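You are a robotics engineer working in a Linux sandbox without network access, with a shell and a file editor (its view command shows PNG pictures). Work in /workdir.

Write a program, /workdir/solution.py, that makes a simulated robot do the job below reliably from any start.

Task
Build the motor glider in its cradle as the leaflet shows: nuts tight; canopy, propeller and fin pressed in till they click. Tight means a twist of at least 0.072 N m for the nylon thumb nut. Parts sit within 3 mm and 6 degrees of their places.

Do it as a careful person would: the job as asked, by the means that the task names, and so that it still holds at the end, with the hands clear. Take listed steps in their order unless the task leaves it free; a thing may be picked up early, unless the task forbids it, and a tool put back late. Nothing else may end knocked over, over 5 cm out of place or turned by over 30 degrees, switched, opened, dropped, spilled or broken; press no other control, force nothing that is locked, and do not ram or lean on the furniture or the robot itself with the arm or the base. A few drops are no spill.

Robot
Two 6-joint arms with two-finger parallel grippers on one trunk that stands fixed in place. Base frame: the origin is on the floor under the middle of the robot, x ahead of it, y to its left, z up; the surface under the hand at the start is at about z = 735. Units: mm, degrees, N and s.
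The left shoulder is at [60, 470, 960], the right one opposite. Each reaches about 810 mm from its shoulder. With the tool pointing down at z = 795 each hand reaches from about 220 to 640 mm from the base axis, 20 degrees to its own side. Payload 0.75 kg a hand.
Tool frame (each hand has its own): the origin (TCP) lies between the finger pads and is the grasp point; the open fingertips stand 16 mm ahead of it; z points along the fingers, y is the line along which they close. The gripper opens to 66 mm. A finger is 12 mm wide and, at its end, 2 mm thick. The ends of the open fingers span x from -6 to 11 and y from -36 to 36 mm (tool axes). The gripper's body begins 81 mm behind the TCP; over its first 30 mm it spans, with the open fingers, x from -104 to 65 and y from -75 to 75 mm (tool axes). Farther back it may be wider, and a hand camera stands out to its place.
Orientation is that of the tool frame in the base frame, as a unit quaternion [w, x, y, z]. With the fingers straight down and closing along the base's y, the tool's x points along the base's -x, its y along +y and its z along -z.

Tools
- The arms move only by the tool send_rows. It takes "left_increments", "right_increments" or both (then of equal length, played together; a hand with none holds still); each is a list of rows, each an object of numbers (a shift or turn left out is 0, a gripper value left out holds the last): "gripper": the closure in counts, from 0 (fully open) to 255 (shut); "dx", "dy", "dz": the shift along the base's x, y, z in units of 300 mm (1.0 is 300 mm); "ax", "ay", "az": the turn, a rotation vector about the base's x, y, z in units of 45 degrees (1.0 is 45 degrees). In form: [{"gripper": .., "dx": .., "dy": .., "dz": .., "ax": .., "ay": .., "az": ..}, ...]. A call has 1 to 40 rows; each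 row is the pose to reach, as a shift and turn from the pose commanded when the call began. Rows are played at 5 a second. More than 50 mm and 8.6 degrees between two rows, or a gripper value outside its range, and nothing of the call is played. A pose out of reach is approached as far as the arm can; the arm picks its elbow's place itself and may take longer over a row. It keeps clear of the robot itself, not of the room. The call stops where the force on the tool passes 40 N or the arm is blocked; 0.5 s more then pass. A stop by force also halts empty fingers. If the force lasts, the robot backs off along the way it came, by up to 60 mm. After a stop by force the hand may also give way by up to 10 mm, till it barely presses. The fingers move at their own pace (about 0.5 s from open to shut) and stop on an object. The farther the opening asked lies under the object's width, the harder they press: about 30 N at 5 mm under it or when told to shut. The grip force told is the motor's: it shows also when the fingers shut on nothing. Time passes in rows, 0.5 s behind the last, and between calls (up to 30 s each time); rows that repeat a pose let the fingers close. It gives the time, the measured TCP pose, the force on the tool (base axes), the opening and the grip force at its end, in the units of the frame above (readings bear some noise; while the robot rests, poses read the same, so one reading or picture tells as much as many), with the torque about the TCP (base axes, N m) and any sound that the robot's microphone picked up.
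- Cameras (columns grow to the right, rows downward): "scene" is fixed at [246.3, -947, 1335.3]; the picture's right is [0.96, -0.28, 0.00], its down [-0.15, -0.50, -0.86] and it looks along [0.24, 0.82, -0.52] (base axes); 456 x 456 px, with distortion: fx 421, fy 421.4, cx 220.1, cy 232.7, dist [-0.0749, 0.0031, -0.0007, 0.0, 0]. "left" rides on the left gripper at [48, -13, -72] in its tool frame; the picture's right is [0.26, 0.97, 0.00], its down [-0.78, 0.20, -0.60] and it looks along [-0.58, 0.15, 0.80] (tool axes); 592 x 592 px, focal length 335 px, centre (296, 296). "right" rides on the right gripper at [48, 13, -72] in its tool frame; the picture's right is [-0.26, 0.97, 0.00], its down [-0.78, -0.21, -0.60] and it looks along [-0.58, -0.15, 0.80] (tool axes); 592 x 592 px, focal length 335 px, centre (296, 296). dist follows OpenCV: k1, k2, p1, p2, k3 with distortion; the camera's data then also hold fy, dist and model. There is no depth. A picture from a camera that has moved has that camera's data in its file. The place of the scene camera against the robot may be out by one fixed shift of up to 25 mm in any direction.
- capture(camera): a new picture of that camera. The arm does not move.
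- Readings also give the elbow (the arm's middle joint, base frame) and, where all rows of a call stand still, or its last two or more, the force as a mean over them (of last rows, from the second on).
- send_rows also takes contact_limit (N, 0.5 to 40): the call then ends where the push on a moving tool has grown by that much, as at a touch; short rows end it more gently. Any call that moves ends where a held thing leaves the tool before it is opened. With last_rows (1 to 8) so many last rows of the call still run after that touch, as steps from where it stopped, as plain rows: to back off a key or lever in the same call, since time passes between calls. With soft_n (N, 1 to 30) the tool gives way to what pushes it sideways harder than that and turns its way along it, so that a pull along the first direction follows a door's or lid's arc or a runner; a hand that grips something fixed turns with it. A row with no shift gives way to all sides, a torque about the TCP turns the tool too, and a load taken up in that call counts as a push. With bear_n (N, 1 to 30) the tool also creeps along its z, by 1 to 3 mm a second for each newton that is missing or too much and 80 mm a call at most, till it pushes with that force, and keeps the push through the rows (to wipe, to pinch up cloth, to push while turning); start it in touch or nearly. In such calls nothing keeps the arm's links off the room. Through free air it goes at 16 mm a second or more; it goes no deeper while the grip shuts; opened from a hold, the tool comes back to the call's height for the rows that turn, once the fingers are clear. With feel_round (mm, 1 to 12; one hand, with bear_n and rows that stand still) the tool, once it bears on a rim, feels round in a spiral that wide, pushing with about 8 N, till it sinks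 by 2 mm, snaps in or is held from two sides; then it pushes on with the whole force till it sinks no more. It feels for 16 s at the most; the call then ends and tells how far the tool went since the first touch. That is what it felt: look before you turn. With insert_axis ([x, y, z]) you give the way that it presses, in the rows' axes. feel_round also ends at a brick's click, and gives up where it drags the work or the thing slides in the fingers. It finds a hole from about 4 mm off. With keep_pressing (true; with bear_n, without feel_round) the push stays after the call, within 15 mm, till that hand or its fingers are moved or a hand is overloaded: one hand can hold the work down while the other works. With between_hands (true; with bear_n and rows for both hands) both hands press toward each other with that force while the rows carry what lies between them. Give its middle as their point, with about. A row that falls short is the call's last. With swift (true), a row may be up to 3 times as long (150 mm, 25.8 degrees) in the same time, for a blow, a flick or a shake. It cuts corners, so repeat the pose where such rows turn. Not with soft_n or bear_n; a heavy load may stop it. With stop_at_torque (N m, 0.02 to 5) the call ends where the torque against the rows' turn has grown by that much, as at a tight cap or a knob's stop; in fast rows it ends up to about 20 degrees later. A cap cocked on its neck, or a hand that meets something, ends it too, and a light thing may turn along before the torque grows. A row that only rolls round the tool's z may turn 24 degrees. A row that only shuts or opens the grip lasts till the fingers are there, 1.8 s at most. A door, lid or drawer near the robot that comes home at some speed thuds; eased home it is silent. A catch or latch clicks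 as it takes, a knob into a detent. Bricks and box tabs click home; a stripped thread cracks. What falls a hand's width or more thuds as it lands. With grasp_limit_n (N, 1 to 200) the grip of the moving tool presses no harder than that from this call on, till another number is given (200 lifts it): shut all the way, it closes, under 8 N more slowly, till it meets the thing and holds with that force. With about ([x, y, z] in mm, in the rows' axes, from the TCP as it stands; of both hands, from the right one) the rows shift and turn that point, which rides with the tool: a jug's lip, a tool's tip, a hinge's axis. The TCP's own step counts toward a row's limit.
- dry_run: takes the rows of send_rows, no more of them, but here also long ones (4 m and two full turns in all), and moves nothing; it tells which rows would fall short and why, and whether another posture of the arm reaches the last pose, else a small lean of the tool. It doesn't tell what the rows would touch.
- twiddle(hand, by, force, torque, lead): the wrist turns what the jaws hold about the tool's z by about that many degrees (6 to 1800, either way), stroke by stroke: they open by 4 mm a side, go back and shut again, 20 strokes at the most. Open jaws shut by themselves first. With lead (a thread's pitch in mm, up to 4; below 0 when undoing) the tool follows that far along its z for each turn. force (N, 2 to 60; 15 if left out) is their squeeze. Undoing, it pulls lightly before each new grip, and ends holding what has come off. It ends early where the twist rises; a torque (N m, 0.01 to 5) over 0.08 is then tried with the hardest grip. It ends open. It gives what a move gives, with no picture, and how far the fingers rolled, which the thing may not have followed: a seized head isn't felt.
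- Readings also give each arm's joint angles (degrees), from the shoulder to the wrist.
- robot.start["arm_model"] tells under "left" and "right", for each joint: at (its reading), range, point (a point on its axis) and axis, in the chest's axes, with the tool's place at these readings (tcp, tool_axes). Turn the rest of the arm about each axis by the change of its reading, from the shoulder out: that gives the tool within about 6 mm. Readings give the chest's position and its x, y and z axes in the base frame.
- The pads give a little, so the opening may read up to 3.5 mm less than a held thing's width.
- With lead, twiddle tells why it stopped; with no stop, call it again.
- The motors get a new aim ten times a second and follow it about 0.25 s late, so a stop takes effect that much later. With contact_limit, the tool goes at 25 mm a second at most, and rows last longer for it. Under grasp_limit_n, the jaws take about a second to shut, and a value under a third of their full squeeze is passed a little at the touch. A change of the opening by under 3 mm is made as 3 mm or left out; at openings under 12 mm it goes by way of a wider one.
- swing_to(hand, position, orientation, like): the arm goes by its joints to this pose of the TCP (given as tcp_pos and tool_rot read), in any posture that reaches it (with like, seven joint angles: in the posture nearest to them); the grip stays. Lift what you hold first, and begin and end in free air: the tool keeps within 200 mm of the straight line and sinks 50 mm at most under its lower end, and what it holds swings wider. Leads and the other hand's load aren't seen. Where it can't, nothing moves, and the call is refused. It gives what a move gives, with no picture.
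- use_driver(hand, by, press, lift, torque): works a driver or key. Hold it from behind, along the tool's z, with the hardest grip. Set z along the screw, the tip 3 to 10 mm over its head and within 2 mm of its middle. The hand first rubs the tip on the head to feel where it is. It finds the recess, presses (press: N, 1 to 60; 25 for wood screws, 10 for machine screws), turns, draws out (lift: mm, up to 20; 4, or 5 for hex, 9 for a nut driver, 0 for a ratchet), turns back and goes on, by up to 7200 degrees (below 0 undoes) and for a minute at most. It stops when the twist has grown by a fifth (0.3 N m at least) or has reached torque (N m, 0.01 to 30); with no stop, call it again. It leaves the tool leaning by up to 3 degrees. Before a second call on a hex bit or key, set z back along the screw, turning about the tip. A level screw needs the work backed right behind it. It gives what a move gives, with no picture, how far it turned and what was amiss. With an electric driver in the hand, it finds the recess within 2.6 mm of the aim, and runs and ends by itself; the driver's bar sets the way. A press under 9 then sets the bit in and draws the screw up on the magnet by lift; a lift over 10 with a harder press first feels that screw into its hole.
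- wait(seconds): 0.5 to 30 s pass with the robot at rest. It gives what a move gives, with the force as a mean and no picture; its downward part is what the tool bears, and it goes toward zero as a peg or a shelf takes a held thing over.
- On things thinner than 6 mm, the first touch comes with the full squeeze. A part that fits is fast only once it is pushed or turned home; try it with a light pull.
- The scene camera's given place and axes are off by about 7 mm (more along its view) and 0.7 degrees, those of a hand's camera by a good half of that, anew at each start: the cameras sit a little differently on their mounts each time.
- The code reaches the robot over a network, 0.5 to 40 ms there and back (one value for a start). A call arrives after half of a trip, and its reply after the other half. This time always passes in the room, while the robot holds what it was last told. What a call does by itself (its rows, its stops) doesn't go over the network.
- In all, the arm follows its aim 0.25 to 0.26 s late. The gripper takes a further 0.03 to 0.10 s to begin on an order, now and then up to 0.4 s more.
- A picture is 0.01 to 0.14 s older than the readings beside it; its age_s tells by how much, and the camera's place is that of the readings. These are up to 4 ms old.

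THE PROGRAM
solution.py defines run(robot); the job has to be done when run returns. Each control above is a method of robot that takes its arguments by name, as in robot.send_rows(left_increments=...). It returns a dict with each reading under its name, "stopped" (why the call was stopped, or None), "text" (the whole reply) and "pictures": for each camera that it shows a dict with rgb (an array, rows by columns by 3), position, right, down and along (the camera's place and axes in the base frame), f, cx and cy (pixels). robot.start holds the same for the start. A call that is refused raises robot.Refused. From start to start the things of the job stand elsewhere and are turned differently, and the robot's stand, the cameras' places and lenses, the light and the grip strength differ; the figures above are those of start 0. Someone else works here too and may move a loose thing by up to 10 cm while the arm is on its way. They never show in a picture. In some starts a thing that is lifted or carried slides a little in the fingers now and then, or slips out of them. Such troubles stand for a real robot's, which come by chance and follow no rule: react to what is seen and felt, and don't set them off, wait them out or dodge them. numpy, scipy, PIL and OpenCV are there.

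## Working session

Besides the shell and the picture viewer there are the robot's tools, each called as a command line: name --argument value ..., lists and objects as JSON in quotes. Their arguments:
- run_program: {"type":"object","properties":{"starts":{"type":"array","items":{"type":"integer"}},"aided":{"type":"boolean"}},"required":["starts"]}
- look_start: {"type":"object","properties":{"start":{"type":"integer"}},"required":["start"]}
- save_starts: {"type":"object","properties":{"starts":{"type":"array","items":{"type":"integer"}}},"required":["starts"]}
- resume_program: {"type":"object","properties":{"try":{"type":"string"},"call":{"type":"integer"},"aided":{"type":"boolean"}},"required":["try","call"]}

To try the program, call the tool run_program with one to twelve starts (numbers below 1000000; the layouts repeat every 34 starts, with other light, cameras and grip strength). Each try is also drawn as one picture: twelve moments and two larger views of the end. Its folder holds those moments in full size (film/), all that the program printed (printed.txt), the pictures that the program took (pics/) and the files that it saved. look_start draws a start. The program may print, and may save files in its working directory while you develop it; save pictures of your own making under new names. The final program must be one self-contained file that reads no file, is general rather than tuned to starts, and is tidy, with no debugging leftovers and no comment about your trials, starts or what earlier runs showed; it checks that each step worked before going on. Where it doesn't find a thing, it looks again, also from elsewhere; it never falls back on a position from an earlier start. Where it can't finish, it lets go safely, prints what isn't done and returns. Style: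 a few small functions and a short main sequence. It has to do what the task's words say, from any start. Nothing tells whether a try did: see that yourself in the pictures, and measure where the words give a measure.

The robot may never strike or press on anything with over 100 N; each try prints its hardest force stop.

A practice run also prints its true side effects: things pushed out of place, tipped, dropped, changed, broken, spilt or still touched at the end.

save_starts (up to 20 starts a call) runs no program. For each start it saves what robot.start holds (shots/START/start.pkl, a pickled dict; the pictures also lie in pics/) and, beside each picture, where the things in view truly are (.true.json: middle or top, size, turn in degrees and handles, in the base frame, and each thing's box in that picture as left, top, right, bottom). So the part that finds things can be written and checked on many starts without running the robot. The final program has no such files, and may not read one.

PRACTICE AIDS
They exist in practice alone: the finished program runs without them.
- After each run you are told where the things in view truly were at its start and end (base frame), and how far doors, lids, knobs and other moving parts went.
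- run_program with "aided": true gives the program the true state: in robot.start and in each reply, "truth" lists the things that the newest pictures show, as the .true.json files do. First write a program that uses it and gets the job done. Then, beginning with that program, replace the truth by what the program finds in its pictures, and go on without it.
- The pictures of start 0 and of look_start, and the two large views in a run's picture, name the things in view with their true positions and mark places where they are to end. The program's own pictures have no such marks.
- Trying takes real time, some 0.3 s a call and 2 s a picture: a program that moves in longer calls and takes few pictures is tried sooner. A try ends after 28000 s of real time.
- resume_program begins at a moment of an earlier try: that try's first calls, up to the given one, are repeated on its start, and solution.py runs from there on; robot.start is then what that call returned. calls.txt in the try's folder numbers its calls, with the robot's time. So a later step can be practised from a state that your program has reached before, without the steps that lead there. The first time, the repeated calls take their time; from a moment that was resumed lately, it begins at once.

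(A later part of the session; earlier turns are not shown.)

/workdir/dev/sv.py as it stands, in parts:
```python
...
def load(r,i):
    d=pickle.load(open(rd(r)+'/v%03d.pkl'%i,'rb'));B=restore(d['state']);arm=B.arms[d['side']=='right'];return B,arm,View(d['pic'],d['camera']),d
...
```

```bash
cd /workdir; W=150 dev/lg 046_start172 600 | sed -n '/done1/,$p' | grep -v -E "hint|rehearsed" | head -50; cd dev; python sv.py 046_start177 s480 45:200 49:200 47:n
```

```text
101 v37 CHECKPOINT done1 101
101 v37 PLAN servo right 78 False 29.99 30.00 [ -25. -390. 0.]
105 v38 measure servo [(50, 54)] [-0.12 -0.02 0. -0.01 -0.04 0.05]
108 v39 measure servo [(57, 66)] [ 0.14 -0.03 0.01 0.03 0.03 -0. ]
109 v39 arrived [-1.02 -1.7 -1.11 0.13 0.01 -0.13] [-1.2 -1.6 0.5]
110 v39 arrived [ 2.87 3.5 3.22 0.47 -0.52 0.02] [-0.5 0.3 1.2]
111 v39 arrived [ 1.16 -0.78 6.19 -0.29 -0.45 0.18] [-2.3 -2.2 12.5]
112 v39 arrived [ 6.75 4.12 5.67 0.83 -1.09 0.03] [ 1.8 0.1 14.3]
113 v39 arrived [-7.78 -4.25 4. -0.93 0.28 -0.52] [-15.2 -9.1 30. ]
114 v39 arrived [ 1.96 1.72 4.4 0.26 -0.36 0.07] [-16.3 -9.5 32.9]
114 v39 TROUBLE install the hand does not get there
116 v39 PLAN servo right 78 False 29.99 30.00 [ -25. -390. 0.]
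118 v40 measure servo [(8, 55), (17, 49)] [12.82 9.76 -0. -0.03 0.01 9.55]
118 v40 TROUBLE install the servo is not where it was
144 v51 spotted servo 1.32 [ 8.58 -119.84 7.17] [ 0.99 -0. 0.15]
149 v52 arrived [-0.58 -0.26 -0. -0.04 -0.31 0.15] [-0.4 -2.1 1. ]
150 v52 handle right 19.90 [-0.02 0.14 0.21 0.06 -0.42 0.19]
151 v52 stroke [([-40.82, 3.44, -0.16, 0.2 , -0.58, 1.01])] [1.6 5.7 1.9]
156 v52 look l no grid
158 v54 squares [141, 48, 58, 116, 52]
160 v55 squares [169, 72, 116, 72, 48]
162 v55 look r no grid
164 v57 squares [125, 40, 58, 49, 109]
166 v58 squares [164, 77, 127, 38, 52]
166 v58 board [([385.2 , -59.5 , 746.02]), ([385.21, -57.97, 746.2 ])] [(1.7746278211124777), (1.991741492546634)]
166 v58 TROUBLE install the servo cannot be reached
172 v61 spotted servo 1.11 [ 10.11 -124.09 7.16] [-0.99 -0. 0.15]
172 v61 TROUBLE install the servo cannot be reached
185 v66 spotted servo 1.17 [ 10.41 -124.96 7.18] [ 0.99 -0. 0.15]
185 v66 TROUBLE install the servo cannot be reached
191 v69 spotted servo 1.11 [ 10.07 -124.73 7.16] [-0.99 -0. 0.15]
191 v69 TROUBLE install the servo cannot be reached
199 v72 spotted servo 1.11 [ 10.29 -124.53 7.17] [-0.99 0. 0.15]
199 v72 TROUBLE install the servo cannot be reached
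207 v75 spotted servo 1.11 [ 13.65 -122.27 7.18] [-0.99 -0. 0.15]
207 v75 PLAN servo right 34 True 41.35 39.82 [ 15.39 -30.75 54.12]
209 v76 measure servo [(12, 25), (5, 40)] [ 0.75 -2.27 -0. -0. 0. 8.03]
209 v76 TROUBLE install the servo is not where it was
217 v77 arrived [-0.25 0.22 -0.11 -0.33 -0.12 -0.11] [-1.5 1.5 1. ]
218 v77 handle left 19.90 [-0.02 0.04 -0.08 -0.23 -0.24 -0.07]
219 v77 stroke [([135.71, 9.79, -0.05, 0.4 , 0.14, 2.47])] [-1.1 8.2 4.3]
223 v77 look l no grid
225 v79 squares [136, 45, 57, 124, 55]
227 v80 squares [175, 72, 116, 71, 50]
229 v81 squares [213, 10, 12, 133, 153]
229 v81 board [([497.9 , -46.18, 743.9 ]), ([496.95, -44.39, 745.45])] [(-6.397837936730662), (-6.189095774585233)]
236 v82 arrived [-0.5 0.06 -1.62 0.05 0.08 0.04] [-2.7 1.2 2.3]
237 v82 arrived [-0.14 0.09 -0.25 -0.1 0.18 0.11] [-1.4 1. 1.1]
238 v82 handle left 19.90 [ 0.22 -0.29 -0.43 -0.02 0.08 -0.11]
239 v82 stroke [([14.38, -4.77, -0.06, 0.73, 0.14, 1.8 ])] [-8.4 12.5 9.5]
```

```bash
cd /workdir/dev; python sv.py 046_start172 s490 38 39 40 51:n 75:n 76
```

```text
(no output)
```

View /workdir/pics/m.png

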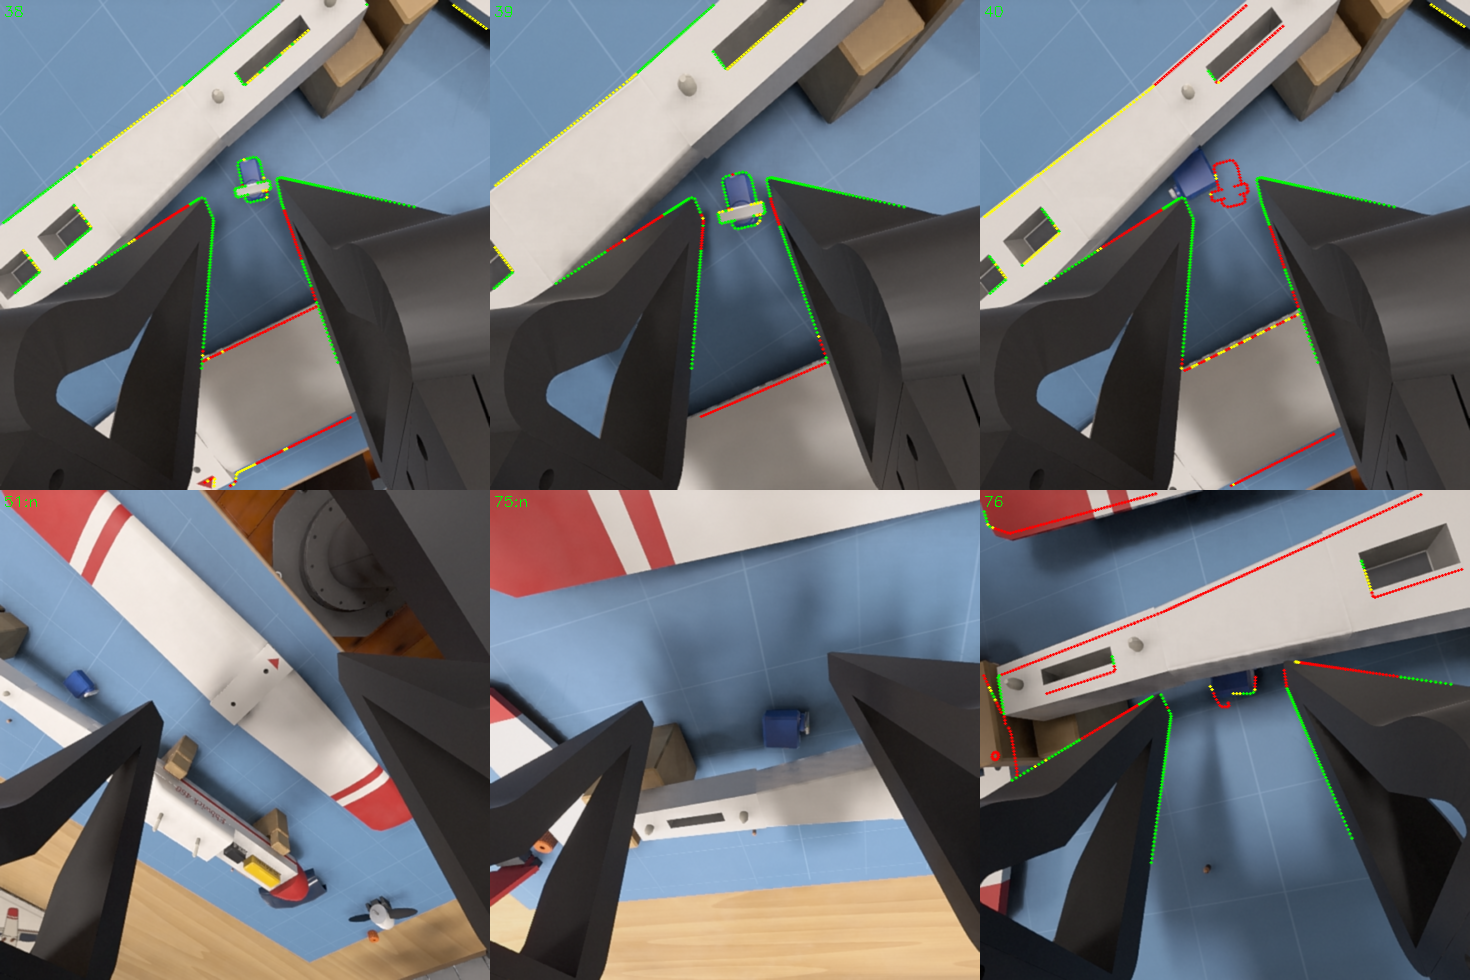

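```bash
cd /workdir; W=140 dev/lg 046_start173 1600 | sed -n '1,/found/p' | grep -E "hint|spotted|TROUBLE" | awk '!/hint/ || /canopy/' | head -30; W=170 dev/lg 046_start173 1600 | sed -n '/done2/,/not seen in/p' | grep -v -E "hint|rehearsed|arrived" | tail -n 62 | head -70
```

```text
34 v14 spotted servo 1.35 [ -30.76 -180.63 12.84] [ 0. -0. 1.]
36 v15 spotted servo 1.47 [ -17.21 -351.73 12.88] [-0. 0. 1.]
40 v17 spotted battery 1.45 [-18.78 316.18 10.03] [ 0. -0. 1.]
40 v17 spotted nut 1.50 [ 83.21 403.99 6. ] [ 0. -0. 1.]
42 v18 spotted nut 1.54 [ 85.63 -53.83 6. ] [-0. 0. 1.]
44 v19 spotted receiver 1.41 [147.85 385.13 9.97] [0. 0. 1.]
46 v20 hint canopy 1.34 [22.25 69.35 12.65] [-0. -0. 1.]
51 v22 hint canopy 1.00 [15.53 69.38 12.66] [-0. -0. 1.]
55 v24 hint canopy 0.99 [15.18 71.68 12.65] [-0. -0. 1.]
57 v25 hint canopy 1.38 [ 40.86 227.36 12.64] [ 0. -0. 1.]
59 v26 hint canopy 0.68 [-130.89 219.18 12.66] [-0. -0. 1.]
65 v29 hint canopy 0.93 [-110.89 193.01 12.65] [-0. -0. 1.]
65 v29 hint canopy 0.89 [21.59 61.29 12.66] [ 0. -0. 1.]
67 v30 hint canopy 0.56 [ 14.04 204.39 19.18] [-0.96 0.01 -0.28]
67 v30 hint canopy 1.05 [15.52 60.02 12.66] [0. 0. 1.]
72 v32 hint canopy 0.87 [17.87 82.99 12.65] [-0. -0. 1.]
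79 v35 hint canopy 0.97 [16.81 65.53 12.66] [0. 0. 1.]
87 v39 hint canopy 0.73 [ 27.72 204.74 12.65] [ 0. -0. 1.]
87 v39 hint canopy 1.03 [21.4 79.5 12.66] [-0. -0. 1.]
91 v41 hint canopy 0.80 [-121.29 193.02 12.65] [0. 0. 1.]
93 v42 hint canopy 0.83 [21.66 62.22 12.65] [-0. -0. 1.]
95 v43 hint canopy 0.72 [ 12.01 -129.19 19.17] [-0.96 0.01 -0.28]
99 v45 hint canopy 0.54 [ 3.86 -85.66 19.17] [ 0.96 0.01 -0.28]
104 v47 hint canopy 0.74 [13.22 58.19 12.42] [ 0.08 0.03 -1. ]
104 v47 hint canopy 1.07 [15.83 56. 12.65] [-0. -0. 1.]
106 v48 TROUBLE search not found: canopy
337 v111 offset 36.20 [ 1.66 -1.99 0. ] [-0.42 -0.66 0.17]
340 v112 load servo [(16, 33), (16, 36)] [ 0.04 0.03 -0.01 -0.07 0.38 0.03]
340 v112 glider [(153, 162)] [-0.38 0.6 0.12 -0. 0.28 0.04]
340 v112 offset 17.78 [-0.39 0.75 0. ] [ 0.76 -0.32 -0.33]
340 v112 CHECKPOINT over3 340
341 v112 peck 0.97 [-0.01 0.3 0. ] [ 1.2 -0.3 0.5]
342 v113 load servo [(6, 20), (8, 24)] [ 0.02 -0.08 -0.06 -0.01 -0.2 0.02]
342 v113 glider [(131, 152)] [-0.67 0.31 -1.33 -0.17 0.24 0.02]
342 v113 offset 5.95 [0.16 0.71 0. ] [ 0.23 -0.12 0.28]
343 v113 push 2 3.15 [0.26 0.62 0. ] [-0.9 -0.4 6.5]
347 v114 load servo [(20, 33), (16, 36)] [-0.07 -0.04 0.02 0.02 -0.04 0.02]
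347 v114 glider [(149, 158)] [ 0.49 -0.64 0.23 -0. 0.31 -0.07]
347 v114 offset 35.88 [-0.9 -0.81 0. ] [-0.63 0.05 0.18]
350 v115 load servo [(15, 33), (16, 33)] [-0. 0. -0.06 -0.02 0.23 0. ]
350 v115 glider [(153, 165)] [ 0.52 -0.68 0.14 -0.01 0.28 -0.04]
350 v115 offset 17.24 [-1.31 -0.04 0. ] [0.13 0.14 0.26]
350 v115 CHECKPOINT over3 350
351 v115 peck 1.21 [0.18 0.67 0. ] [-0.9 0.1 0.5]
352 v116 load servo [(6, 19), (6, 15)] [-0.03 -0.04 -0.04 -0.02 -0.28 0.02]
352 v116 glider [(128, 154)] [ 0.43 -0.75 -0.42 -0.06 0.32 -0.06]
352 v116 offset 4.58 [-0.04 0.54 0. ] [ 0.16 -0.18 -0.04]
353 v116 push 2 1.95 [-0.42 0.52 0. ] [-2.4 0.4 6.6]
357 v117 glider [(202, 219)] [ 0.1 -0.69 0.21 0. 0.38 -0.11]
357 v117 seated servo (16, 40) (40, 71) [ 0.72 0.61 9.72 1.57 0.55 -0.24]
357 v117 TROUBLE install the servo does not sit right
359 v117 PLAN servo right 51 True 1.83 0.38 [ 15.01 -71.69 54.21]
362 v118 measure servo [(37, 61), (37, 61)] [ 0.71 -1.17 -0.16 1. 2.98 -0.54]
365 v119 measure servo [(41, 66), (39, 65)] [ 0.39 -0.71 -0.26 0.19 1.92 1.11]
369 v119 gripped 4.00 32.80 22 [-0.12 -0.32 0.06] [0.3 0.4 1.3]
369 v119 TROUBLE install the servo was missed
374 v120 glider [(143, 146)] [-0.69 2.65 -0.09 0.02 -0.19 -0.18]
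374 v120 seated servo (36, 37) (35, 36) [-0. -0.21 -0.07 0.41 0.19 -0.01]
374 v120 CHECKPOINT done3 374
391 v128 spotted canopy 1.42 [ 40.72 227.36 12.65] [ 0. -0. 1.]
391 v128 PLAN canopy left 17 True 15.00 14.98 [ 14.92 125.95 63.97]
393 v129 measure canopy [(136, 148)] [ 0.04 -0.3 0.06 0.01 -0.07 0.31]
396 v130 measure canopy [(161, 196)] [-0.09 0.18 0.03 -0.05 -0.22 0.12]
400 v130 gripped 42.10 33.40 42 [-0.1 0.44 -0.55] [-3.6 1.4 1.1]
401 v131 load canopy [(180, 253), (178, 253)] [ 0.04 0.19 -1.18 0.93 -0.17 0. ]
404 v131 look l no grid
404 v132 load canopy [(31, 253), (47, 258)] [-0.02 -0.01 0.03 -0.06 -0.18 0. ]
404 v132 glider [(0, 8), (0, 2)] [0. 2.67 0. 0. 0. 0. ]
404 v132 offset 55.13 [-4.78 21.77 0. ] [ 3.39 -0.81 3.39]
409 v132 look l no grid
409 v133 load canopy [(46, 252), (42, 228)] [-0.2 -0.05 -0.13 -0.15 0.42 0.12]
409 v133 glider [(1, 27), (2, 70)] [ 0.03 2.64 -0.03 -0. -0.01 -0. ]
409 v133 offset 24.33 [-2.73 -2.72 0. ] [-0.12 -0.12 -0.88]
409 v133 CHECKPOINT over4 409
410 v133 peck -2.48 [-3.03 0.99 0. ] [-1.7 15.2 2.9]
411 v134 load canopy [(43, 251), (35, 211)] [-0.26 -0.06 -0.21 -0.12 0.57 0.15]
411 v134 glider [(2, 95), (8, 91)] [ 0.05 2.85 0.58 0.06 -0.01 -0.01]
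411 v134 offset 4.99 [-3.32 16.45 0. ] [1.29 0.37 0.07]
412 v134 push 3.00 -7.05 [2.58 9.93 0. ] [-1.8 16.7 2. ]
416 v135 glider [(0, 128), (2, 114)] [0. 2.67 0. 0. 0. 0. ]
416 v135 seated canopy (5, 199) (27, 188) [ 2.65 -1.6 -1.58 -1.99 -1.5 2. ]
417 v135 !!  {'heard': 'thud'}
418 v135 look l no grid
418 v136 glider [(0, 34), (1, 47)] [-0. 2.67 -0. 0. 0. 0. ]
418 v136 seated canopy (2, 74) (14, 95) [-0.65 2.6 15.85 -2.99 -1.21 -3.92]
420 v137 glider [(0, 30), (0, 45)] [-0. 2.67 -0. 0. 0. 0. ]
420 v137 seated canopy (4, 79) (9, 72) [ 0. -0.09 -0.02 -0.07 -0.03 0.08]
420 v137 TROUBLE install the canopy is not seen in its seat
```

```bash
cd /workdir/dev; python sv.py 046_start173 s370 25 20 30:n 128 130 131 132 133 111:200 113:200 116:200 117:300
```

```text
(no output)
```

View /workdir/pics/m.png

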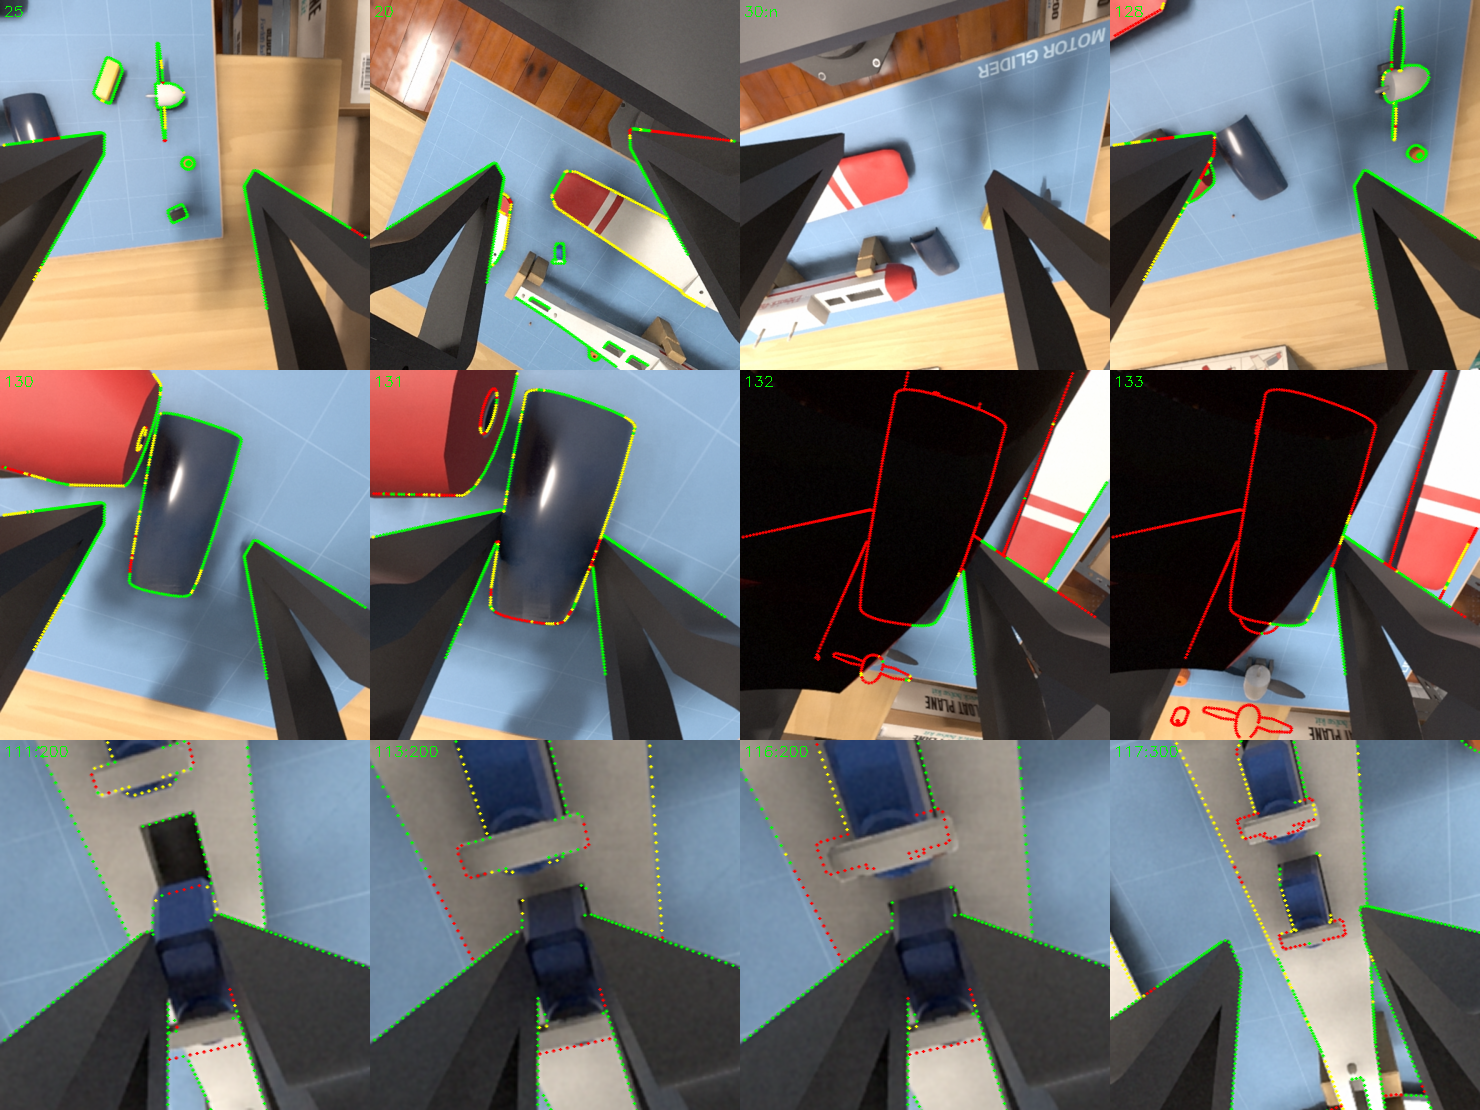

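```bash
cd /workdir; W=170 dev/lg 046_start174 1600 | sed -n '/done6/,$p' | grep -v -E "hint|rehearsed|squares" | head -24; echo; W=170 dev/lg 046_start175 1600 | sed -n '/found/,/not seen in/p' | grep -v -E "hint|rehearsed|glider|offset" | head -70
```

```text
390 v120 CHECKPOINT done6 390
390 v120 PLAN fin right 22 True 0.00 0.15 [ 15.51 -177.09 53.05]
392 v121 measure fin [(27, 101), (87, 89)] [-4.46 0.49 0.04 0.13 -7.73 -0.04]
395 v122 measure fin [(105, 105)] [-0.06 -0. 0.26 0.18 0.11 -0.04]
396 v122 arrived [-2.08 -0.92 -0.69 -0.31 -0.46 -0.13] [-0.3 -0.5 0.7]
397 v122 arrived [ 0.05 0.25 1.02 0.01 0.36 -0.19] [ 0.9 -0.4 1.2]
399 v122 gripped 2.00 32.80 5 [-0.15 -0.05 0.24] [0.2 0.5 2.5]
400 v123 load fin [(84, 85)] [-0.27 0.6 -0.01 -0.85 0. -0.79]
402 v123 !! stopped in row 8 (right hand): the held thing left the tool; the commanded pose is now the measured one {}
402 v123 TROUBLE install stopped in row 8 (right hand): the held thing left the tool; the commanded pose is now the measured one
407 v124 measure fin [(1, 73), (4, 75)] [-12.95 -1.98 -0.08 0.16 -4.12 2.27]
409 v125 measure fin [(2, 9), (4, 13)] [-0.07 0.98 -0.03 0.32 16.04 -0.34]
409 v125 spotted fin 1.13 [ 53.72 -334.63 2.5 ] [ 1. -0. 0.]
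409 v125 TROUBLE install the fin cannot be reached
411 v126 measure fin [(19, 42), (22, 45)] [ 2.98 -2.68 0.02 -0.1 -12.82 -2.53]
413 v127 measure fin [(4, 59), (13, 73)] [ 0.45 1.93 0.03 -0.34 16.52 -1.36]
415 v128 measure fin [(1, 72), (14, 93)] [-2.67 0.9 0.03 1. 11.9 0.42]
417 v129 measure fin [(0, 0), (0, 0)] [0. 0. 0. 0. 0. 0.]
420 v130 measure fin [(0, 0), (0, 0)] [0. 0. 0. 0. 0. 0.]
422 v131 measure fin [(0, 0), (0, 0)] [0. 0. 0. 0. 0. 0.]
424 v132 measure fin [(1, 64), (8, 67)] [-12.58 -1.56 0.09 -0.21 -3.53 0.77]
426 v133 measure fin [(0, 0), (0, 0)] [0. 0. 0. 0. 0. 0.]
429 v134 measure fin [(0, 0), (0, 0)] [0. 0. 0. 0. 0. 0.]
431 v135 measure fin [(4, 78), (14, 86)] [-1.57 -0.21 -0.01 0. 16.13 0.05]

90 v41 CHECKPOINT found 90
90 v41 PLAN battery left 55 True 54.99 35.00 [ 15. 136. 54.]
91 v41 !! stopped in row 19 (left hand): the arm was blocked; the commanded pose is now the measured one {'the left forearm leant on something, up to 17 N': ''}
91 v41 TROUBLE install stopped in row 19 (left hand): the arm was blocked; the commanded pose is now the measured one
93 v41 PLAN battery left 55 True 54.99 35.00 [ 15. 136. 54.]
94 v41 !! stopped in row 4 (left hand): the arm was blocked; the commanded pose is now the measured one {'the left forearm leant on something, up to 10 N': ''}
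94 v41 TROUBLE install stopped in row 4 (left hand): the arm was blocked; the commanded pose is now the measured one
96 v41 !!  {'the left forearm leant on something, up to 4 N': ''}
96 v41 PLAN battery left 55 True 54.99 35.00 [ 15. 136. 54.]
97 v41 !! stopped in row 3 (left hand): the arm was blocked; the commanded pose is now the measured one {'the left forearm leant on something, up to 12 N': ''}
97 v41 TROUBLE install stopped in row 3 (left hand): the arm was blocked; the commanded pose is now the measured one
99 v41 PLAN battery left 55 True 54.99 35.00 [ 15. 136. 54.]
100 v41 !!  {'the left forearm leant on something, up to 4 N': ''}
101 v42 measure battery [(53, 92), (53, 92)] [-0.29 0.6 -0.06 -0.01 0.03 -1.11]
101 v42 TROUBLE install the battery is not where it was
103 v42 !!  {'the left forearm leant on something, up to 7 N': ''}
107 v44 spotted battery 1.42 [ 99.33 482.8 -3.99] [-1. 0. 0.]
107 v44 PLAN battery left 55 True 55.00 35.00 [ 15. 136. 54.]
108 v44 !!  {'the left forearm leant on something, up to 10 N': ''}
109 v45 measure battery [(56, 94), (56, 94)] [-0.58 0.25 -0.08 -0.02 0.04 -2.13]
109 v45 TROUBLE install the battery is not where it was
110 v45 !!  {'the left forearm leant on something, up to 4 N': ''}
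111 v45 !!  {'the left forearm leant on something, up to 7 N': ''}
115 v47 spotted battery 1.39 [ 99.33 482.78 -4. ] [-1. 0. 0.]
115 v47 PLAN battery left 55 True 54.99 35.00 [ 15. 136. 54.]
116 v47 !! stopped in row 15 (left hand): the arm was blocked; the commanded pose is now the measured one {'the left forearm leant on something, up to 11 N': ''}
116 v47 TROUBLE install stopped in row 15 (left hand): the arm was blocked; the commanded pose is now the measured one
118 v47 PLAN battery left 55 True 54.99 35.00 [ 15. 136. 54.]
119 v47 !!  {'the left forearm leant on something, up to 13 N': ''}
120 v48 measure battery [(57, 93), (57, 93)] [-0.53 0.16 -0.09 -0.02 0.04 -1.08]
123 v48 look l no grid
123 v49 measure battery [(60, 101), (62, 101)] [ 0.99 -1.01 -0.09 0.07 -0.03 6.4 ]
124 v49 arrived [ 1.3 -1.39 1.6 0.1 -0.03 0.01] [-1.9 -0.4 1.1]
125 v49 arrived [ 0.45 0.22 0.18 0.14 -0.25 -0.06] [-1.4 -1.1 1.2]
127 v49 gripped 43.30 24.90 44 [-0.08 -0.82 -0.41] [-1.6 -0.4 0.9]
128 v49 look l no grid
128 v50 load battery [(78, 80)] [-0.01 0.17 -0.02 3.12 -1.14 2.28]
131 v51 load battery [(79, 80)] [ 0.46 0.06 -0.09 0.21 4.91 -0.2 ]
133 v52 load battery [(79, 80)] [-0.24 -0.01 0.22 -0.13 -0.02 -0.01]
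133 v52 CHECKPOINT over0 133
134 v52 peck -0.25 [-0.89 0.76 0. ] [-0.1 1.4 1.4]
135 v53 load battery [(77, 77)] [-0.01 0.09 -0.03 -0.16 -0.3 -0.03]
136 v53 push 2 0.78 [ 1.44 -1.05 0. ] [ 1.2 -0.4 1.4]
140 v54 seated battery (50, 51) (77, 78) [ 0.15 -0.23 -0. 0.26 -0.02 -0.76]
140 v54 CHECKPOINT done0 140
140 v54 PLAN receiver left 23 True 0.04 0.10 [14.43 97.26 53.95]
142 v55 measure receiver [(40, 45), (40, 45)] [ 0.16 -0.16 -0. -0. 0.03 0.97]
145 v56 measure receiver [(55, 62)] [-0.07 -0.03 -0.02 -0. 0.05 0.14]
146 v56 arrived [ 0.04 0.67 1.45 0.03 -0.03 0.16] [-2.5 1.5 1.2]
147 v56 arrived [ 0.49 -0.03 -0.33 0.06 0.13 -0.06] [-2.2 0.4 -0.2]
149 v56 gripped 12.90 24.70 14 [-1.8 0.24 -0.35] [-1.5 1.4 0.5]
150 v57 load receiver [(30, 40), (29, 42)] [-0.08 -0.09 -0.17 0.64 0.1 0.23]
154 v58 load receiver [(25, 40), (25, 41)] [ 0.07 0.04 0.35 0.03 -0.59 0.02]
157 v59 load receiver [(23, 40), (35, 53)] [-0.05 -0.06 0.19 0.05 0.16 -0.01]
157 v59 CHECKPOINT over1 157
158 v59 peck 0.35 [0.22 0.14 0. ] [ 0.6 -0.7 0.7]
159 v60 load receiver [(18, 18), (21, 46)] [ 0.14 -0.03 0.21 0.02 0.27 -0.01]
160 v60 push 2 -1.32 [-0.43 -0.51 0. ] [1. 0.2 2. ]
164 v61 seated receiver (26, 30) (27, 29) [-0.44 -0.15 -0.03 0.07 -0.23 0.24]
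164 v61 CHECKPOINT done1 164
164 v61 PLAN servo right 49 True 5.00 4.73 [ 14.37 -36.98 54.23]
166 v62 measure servo [(55, 60)] [-0.22 0.03 0.01 -0.02 0.04 0.47]
168 v63 measure servo [(65, 71)] [ 0.06 0.08 0.02 -0.02 0.09 0.57]
169 v63 arrived [-3. -0.41 -1.4 -0.22 0.32 0.06] [-1.6 0.4 0.9]
170 v63 arrived [ 1.17 -0.29 0.94 -0.04 -0.01 -0.17] [-0.5 -0.3 1.2]
172 v63 gripped 20.90 25.60 22 [0.55 1.41 0.84] [-1.4 0.3 3.3]
173 v64 load servo [(47, 63), (53, 69)] [ 0.11 0.05 0.15 1.01 -0.07 0.54]
176 v64 !! stopped in row 19 (right hand): the held thing left the tool; the commanded pose is now the measured one {}
176 v64 TROUBLE install stopped in row 19 (right hand): the held thing left the tool; the commanded pose is now the measured one
180 v65 seated servo (9, 34) (18, 53) [-1.55 -0.92 9.47 2.86 -3.4 1.05]
```

```bash
cd /workdir; W=170 dev/lg 046_start175 1600 | sed -n '/^176 v64/,$p' | head -14; cd dev; python sv.py 046_start175 s370 42 49 65:n 66:n 67:n 68:n; cp ../pics/m.png ../pics/m1.png;  python sv.py 046_start174 s370 123 124:n 125 ; python - <<'EOF'
import cv2,numpy as np
a=cv2.imread('/workdir/pics/m1.png');b=cv2.imread('/workdir/pics/m.png');a[370:,740:]=b[:,370:1110];cv2.imwrite('/workdir/pics/m.png',a)
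EOF
ls /workdir/runs/046_start175/film | head -20; cat /workdir/runs/046_start175/calls.txt | sed -n '88,94p' | cut -c1-200
```

```text
176 v64 !! stopped in row 19 (right hand): the held thing left the tool; the commanded pose is now the measured one {}
176 v64 TROUBLE install stopped in row 19 (right hand): the held thing left the tool; the commanded pose is now the measured one
180 v65 glider [(117, 128)] [-0.63 1.87 -0.03 -0.01 -0.11 0.1 ]
180 v65 seated servo (9, 34) (18, 53) [-1.55 -0.92 9.47 2.86 -3.4 1.05]
182 v66 glider [(87, 93)] [-0.56 1.72 -0.03 -0.01 0.07 0.08]
182 v66 seated servo (10, 33) (20, 54) [-0.14 -0.28 0.02 0.08 -0.07 -0.06]
182 v66 TROUBLE install the servo is not seen in its seat
186 v67 hint servo 1.20 [ 14.35 -43.55 76.96] [-0.01 0. 1. ]
189 v68 hint servo 0.84 [ 7.39 -30.34 77.03] [ 0. -0.01 1. ]
189 v68 hint servo 0.87 [ 7.15 -28.94 77.04] [ 0.01 -0.01 1. ]
194 v70 hint servo 1.08 [ 15.58 -40.23 77.01] [ 0.01 -0. 1. ]
208 v76 hint servo 0.85 [ 13.75 -28.01 76.71] [-0.01 0.02 1. ]
208 v76 hint servo 0.87 [ 13.58 -22.51 76.72] [ 0.02 -0.01 1. ]
213 v78 hint servo 0.78 [ 13.33 -35.15 70.97] [-0.99 0.01 0.16]
00_0s.png
01_53s.png
02_95s.png
03_158s.png
04_234s.png
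05_369s.png
06_522s.png
07_761s.png
08_896s.png
09_1112s.png
10_1303s.png
11_1575s.png
88 185.8 s capture
89 189.8 s send_rows
90 189.8 s capture
91 195.3 s send_rows
92 196.0 s send_rows
93 198.0 s send_rows
94 199.4 s send_rows
```

View /workdir/pics/m.png

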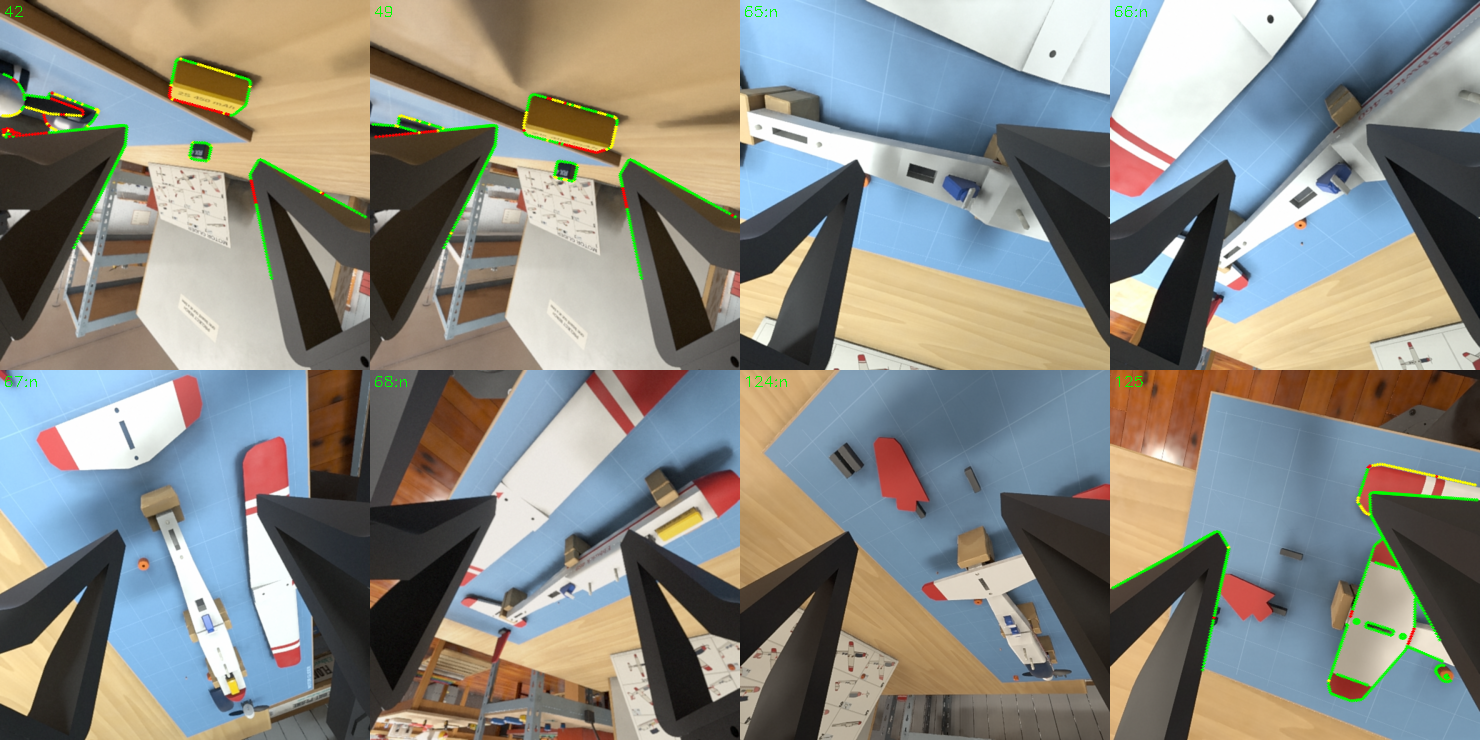

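```bash
cd /workdir; W=150 dev/lg 046_start176 1600 | sed -n '/done7/,/not seen in/p' | grep -v -E "hint|rehearsed|squares" | head -40; echo; W=170 dev/lg 046_start182 1600 | sed -n '/found/,/not seen in/p' | grep -v -E "hint|rehearsed|offset" | head -48
```

```text
358 v99 CHECKPOINT done7 358
358 v99 PLAN wing right 4 True 0.00 0.46 [15.84 27.89 80. ]
360 v100 measure wing [(191, 191)] [ 4.64 0.35 0. -0. 0.56 0.01]
363 v101 measure wing [(145, 145)] [ 0.01 0.07 0.34 -0.07 0.25 -0.12]
364 v101 arrived [-0.27 -0.7 -0.08 0.09 0.33 -0.19] [-1.1 -2.2 2.3]
366 v101 gripped 30.40 4.50 32 [-0.84 -1.03 -0.59] [-1. -1.1 1.7]
367 v102 load wing [(116, 117)] [-0.62 0.03 -0.64 0.01 0.17 0.1 ]
370 v102 look r no grid
370 v103 load wing [(82, 113), (85, 118)] [ 0.03 0.02 0.01 0.05 0.83 -0.03]
370 v103 glider [(177, 195)] [ 0.77 -1.11 -0. 0.01 0.06 0.4 ]
370 v103 offset 57.48 [2.89 3.95 0. ] [-0.58 -1.36 0.25]
373 v104 load wing [(98, 118)] [ 0.07 0.03 -0.11 0.02 -0.45 -0.01]
373 v104 glider [(194, 233)] [ 0.67 -1.09 -0.03 0.03 0.01 0.43]
373 v104 offset 26.27 [0.52 0.34 0. ] [-0.38 0.1 -0.14]
373 v104 CHECKPOINT over8 373
374 v104 peck 2.70 [ 0.83 -1.62 0. ] [-1.3 -1.8 3.2]
375 v105 load wing [(21, 119), (50, 124)] [ 0.25 0.39 0.19 0.1 -1.13 0.09]
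375 v105 glider [(206, 246)] [ 0.86 0.23 -1.34 0.02 0.16 0.47]
375 v105 offset 17.08 [ 0.81 -2.97 0. ] [ 0.05 -0.02 -0.29]
376 v105 !!  {'heard': 'pop'}
376 v105 peck 1.43 [-0.41 -0.35 0. ] [-1.8 -1.3 3.6]
377 v106 load wing [(19, 112), (52, 131)] [-0.53 0.1 -0.12 0.02 0.91 0.03]
377 v106 glider [(94, 247), (165, 243)] [ 1.61 -3.59 -2.24 0.11 3.54 0.96]
377 v106 offset 15.39 [-0.16 3.28 0. ] [ 0.04 -3.44 -0.19]
378 v106 push 2 -4.49 [-1.56 -2.53 0. ] [-2.3 -1.7 3. ]
379 v106 !!  {'heard': 'pop'}
380 v106 !!  {'heard': 'snap'}
382 v107 glider [(217, 304)] [-0.25 0.07 -0.21 0.07 -0.06 0.08]
382 v107 seated wing (0, 137) (37, 138) [ 0.65 0.79 21.45 -3.91 -0.55 -1.66]
384 v108 glider [(239, 254)] [-0.35 1.4 -0.06 -0.01 -0.02 0.12]
384 v108 seated wing (17, 318) (28, 336) [ 0.05 0.24 0.12 0.39 -1.13 -0.31]
386 v109 glider [(264, 324)] [-0.38 1.24 0.34 0.01 -0.01 0.15]
386 v109 seated wing (12, 153) (19, 170) [ 0. -0.03 -0.02 -0.09 0.03 -0.04]
386 v109 TROUBLE install the wing is not seen in its seat

63 v26 CHECKPOINT found 63
63 v26 PLAN battery left 22 True 0.03 0.00 [ 15. 136. 54.]
66 v27 measure battery [(75, 75)] [-0.06 -0.11 0.02 0.01 -0.06 -0.25]
69 v28 measure battery [(83, 87)] [-0.12 0. -0.01 -0.01 0.12 0.09]
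70 v28 arrived [ 0.12 0.91 0.06 -0.09 0.1 -0.2 ] [-1.7 1.4 0.8]
72 v28 gripped 14.90 32.80 16 [-1.54 0.88 -0.07] [-0.1 0.5 2.3]
73 v29 load battery [(60, 64)] [ 0.62 0.05 -0.11 -0.95 0.16 -0.07]
76 v30 load battery [(48, 63), (43, 63)] [ 0.05 -0.28 1.48 -0.02 0.86 -0.14]
76 v30 glider [(153, 155)] [-0.76 -0.42 0.15 -0.01 0.12 0.13]
79 v31 load battery [(55, 63)] [-0.23 -0.06 0.19 0.38 0.97 -0.07]
79 v31 glider [(189, 197)] [-0.69 -0.44 0.21 -0.02 -0.04 0.13]
79 v31 CHECKPOINT over0 79
80 v31 peck -0.56 [ 0.43 -0.59 0. ] [-0.7 -0.4 0.6]
81 v32 load battery [(32, 32)] [-0.07 0.09 -0.21 0. -2.08 -0.18]
81 v32 glider [(171, 181)] [-0.69 0.39 -0.81 -0.28 -0.21 0.14]
82 v32 push 2 -2.17 [ 0.15 -0.34 0. ] [ 1.7 -0.4 6. ]
86 v33 glider [(213, 217)] [-0.73 0.16 0.21 -0.01 -0.03 0.11]
86 v33 seated battery (66, 68) (67, 71) [ 0.06 -0.43 -0.35 -0.19 -0.02 -0.33]
86 v33 CHECKPOINT done0 86
86 v33 PLAN receiver left 51 False 45.00 45.00 [-55. 300. 0.]
89 v34 measure receiver [(37, 56), (28, 55)] [ 0.54 1.03 -0.03 0.03 -0. 0.66]
92 v35 measure receiver [(45, 61), (38, 61)] [ 0.26 0.92 0.05 -0.04 0.02 0.22]
93 v35 arrived [-0.47 0. 0.37 -0.01 -0.1 -0.3 ] [-1.3 -0.5 1.7]
95 v35 gripped 20.60 33.00 22 [ 0.63 -0.33 -0.48] [-0.9 -0.4 -0.1]
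96 v35 look l no grid
96 v36 load receiver [(19, 39), (34, 39)] [ 0.94 0.54 -3.26 -0.23 -19.19 -0.12]
100 v37 load receiver [(17, 39), (36, 44)] [-0.46 -0.78 -2.84 -0.14 4.86 0.12]
102 v37 !! stopped in row 9 (left hand): the force on the tool passed its limit at 43 N (the readings are from after the stop); the commanded pose is now the measured one
102 v37 TROUBLE install stopped in row 9 (left hand): the force on the tool passed its limit at 43 N (the readings are from after the stop); the commanded pose is now the
106 v38 load receiver [(36, 44), (31, 36)] [-0.05 0.01 -0.05 -0. -0.17 0.01]
113 v38 PLAN receiver left 51 False 45.02 45.00 [-55. 300. 0.]
115 v39 measure receiver [(32, 51), (34, 50)] [-1. -5.48 -0.02 -0. -0.01 -0.33]
118 v40 measure receiver [(45, 61), (42, 61)] [ 0.02 0.42 0.04 -0.06 0. 0.33]
119 v40 arrived [-0.32 -0.12 -1.02 -0.05 0.02 -0.29] [-2.5 -0.1 0.7]
121 v40 gripped 20.60 32.90 22 [ 1.22 0.06 -0.14] [-3.1 0.5 1.6]
122 v40 look l no grid
122 v41 load receiver [(19, 39), (33, 39)] [ -0.3 0.41 0.97 -0.17 -24.2 -0.07]
126 v42 load receiver [(14, 39), (37, 38)] [-0.96 -0.28 -2.07 0.07 2.44 0.41]
127 v42 !! stopped in row 9 (left hand): the force on the tool passed its limit at 45 N (the readings are from after the stop); the commanded pose is now the measured one
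127 v42 TROUBLE install stopped in row 9 (left hand): the force on the tool passed its limit at 45 N (the readings are from after the stop); the commanded pose is now the
131 v43 load receiver [(35, 38), (23, 36)] [-0.01 -0.02 -0.1 0.01 -0.09 0. ]
138 v43 PLAN receiver left 51 False 45.08 45.00 [-55. 300. 0.]
140 v44 measure receiver [(38, 52), (38, 52)] [ 0.05 -0.44 0.04 -0.03 0.02 -1.41]
143 v45 measure receiver [(41, 60), (35, 60)] [-0.25 -0.44 0.05 -0.05 0.03 0.15]
144 v45 arrived [ 0.17 0.2 0.97 0.04 -0.01 0.09] [-2. -0.7 1.5]
146 v45 gripped 20.60 33.10 22 [-1.17 -1.12 -0.3 ] [-1.2 -0.2 1.4]
147 v45 look l no grid
147 v46 load receiver [(18, 40), (37, 43)] [ 2. 0.14 -1.32 -0.19 -18.22 0. ]
```

```bash
cd /workdir/dev; python sv.py 046_start176 s370 102 104 105 106 107 108:n; cp ../pics/m.png ../pics/m1.png;  python sv.py 046_start182 s370 34:200 35:200 36:200 37 38; python - <<'EOF'
import cv2,numpy as np
a=cv2.imread('/workdir/pics/m1.png');b=cv2.imread('/workdir/pics/m.png');a[370:,740:]=b[370:,:740];cv2.imwrite('/workdir/pics/m.png',np.vstack([a,b[:370]]))
from sv import *
for i in (34,36):
    B,arm,v,d=load('046_start182',i);print(d['truth']['glider receiver'],B.parts[1].frame.round(2),d['truth']['blue project board'][0]['centre'])
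EOF
```

```text
[{'name': 'glider receiver', 'centre': [488.0, 415.0, 757.0], 'size': [22.0, 14.0, 20.0], 'yaw': -12.0, 'tilt': 0, 'foot_top_z': [747.0, 767.0]}] [[  0.    -0.97   0.25  89.32]
 [ -0.     0.25   0.97 422.14]
 [ -1.    -0.    -0.     7.01]
 [  0.     0.     0.     1.  ]] [414.0, -19.0, 771.0]
[{'name': 'glider receiver', 'centre': [488.0, 415.0, 757.0], 'size': [22.0, 14.0, 20.0], 'yaw': -12.0, 'tilt': 0, 'foot_top_z': [747.0, 767.0]}] [[ -0.    -0.97   0.23  90.27]
 [ -0.     0.23   0.97 424.05]
 [ -1.    -0.    -0.     7.03]
 [  0.     0.     0.     1.  ]] [414.0, -19.0, 771.0]
```

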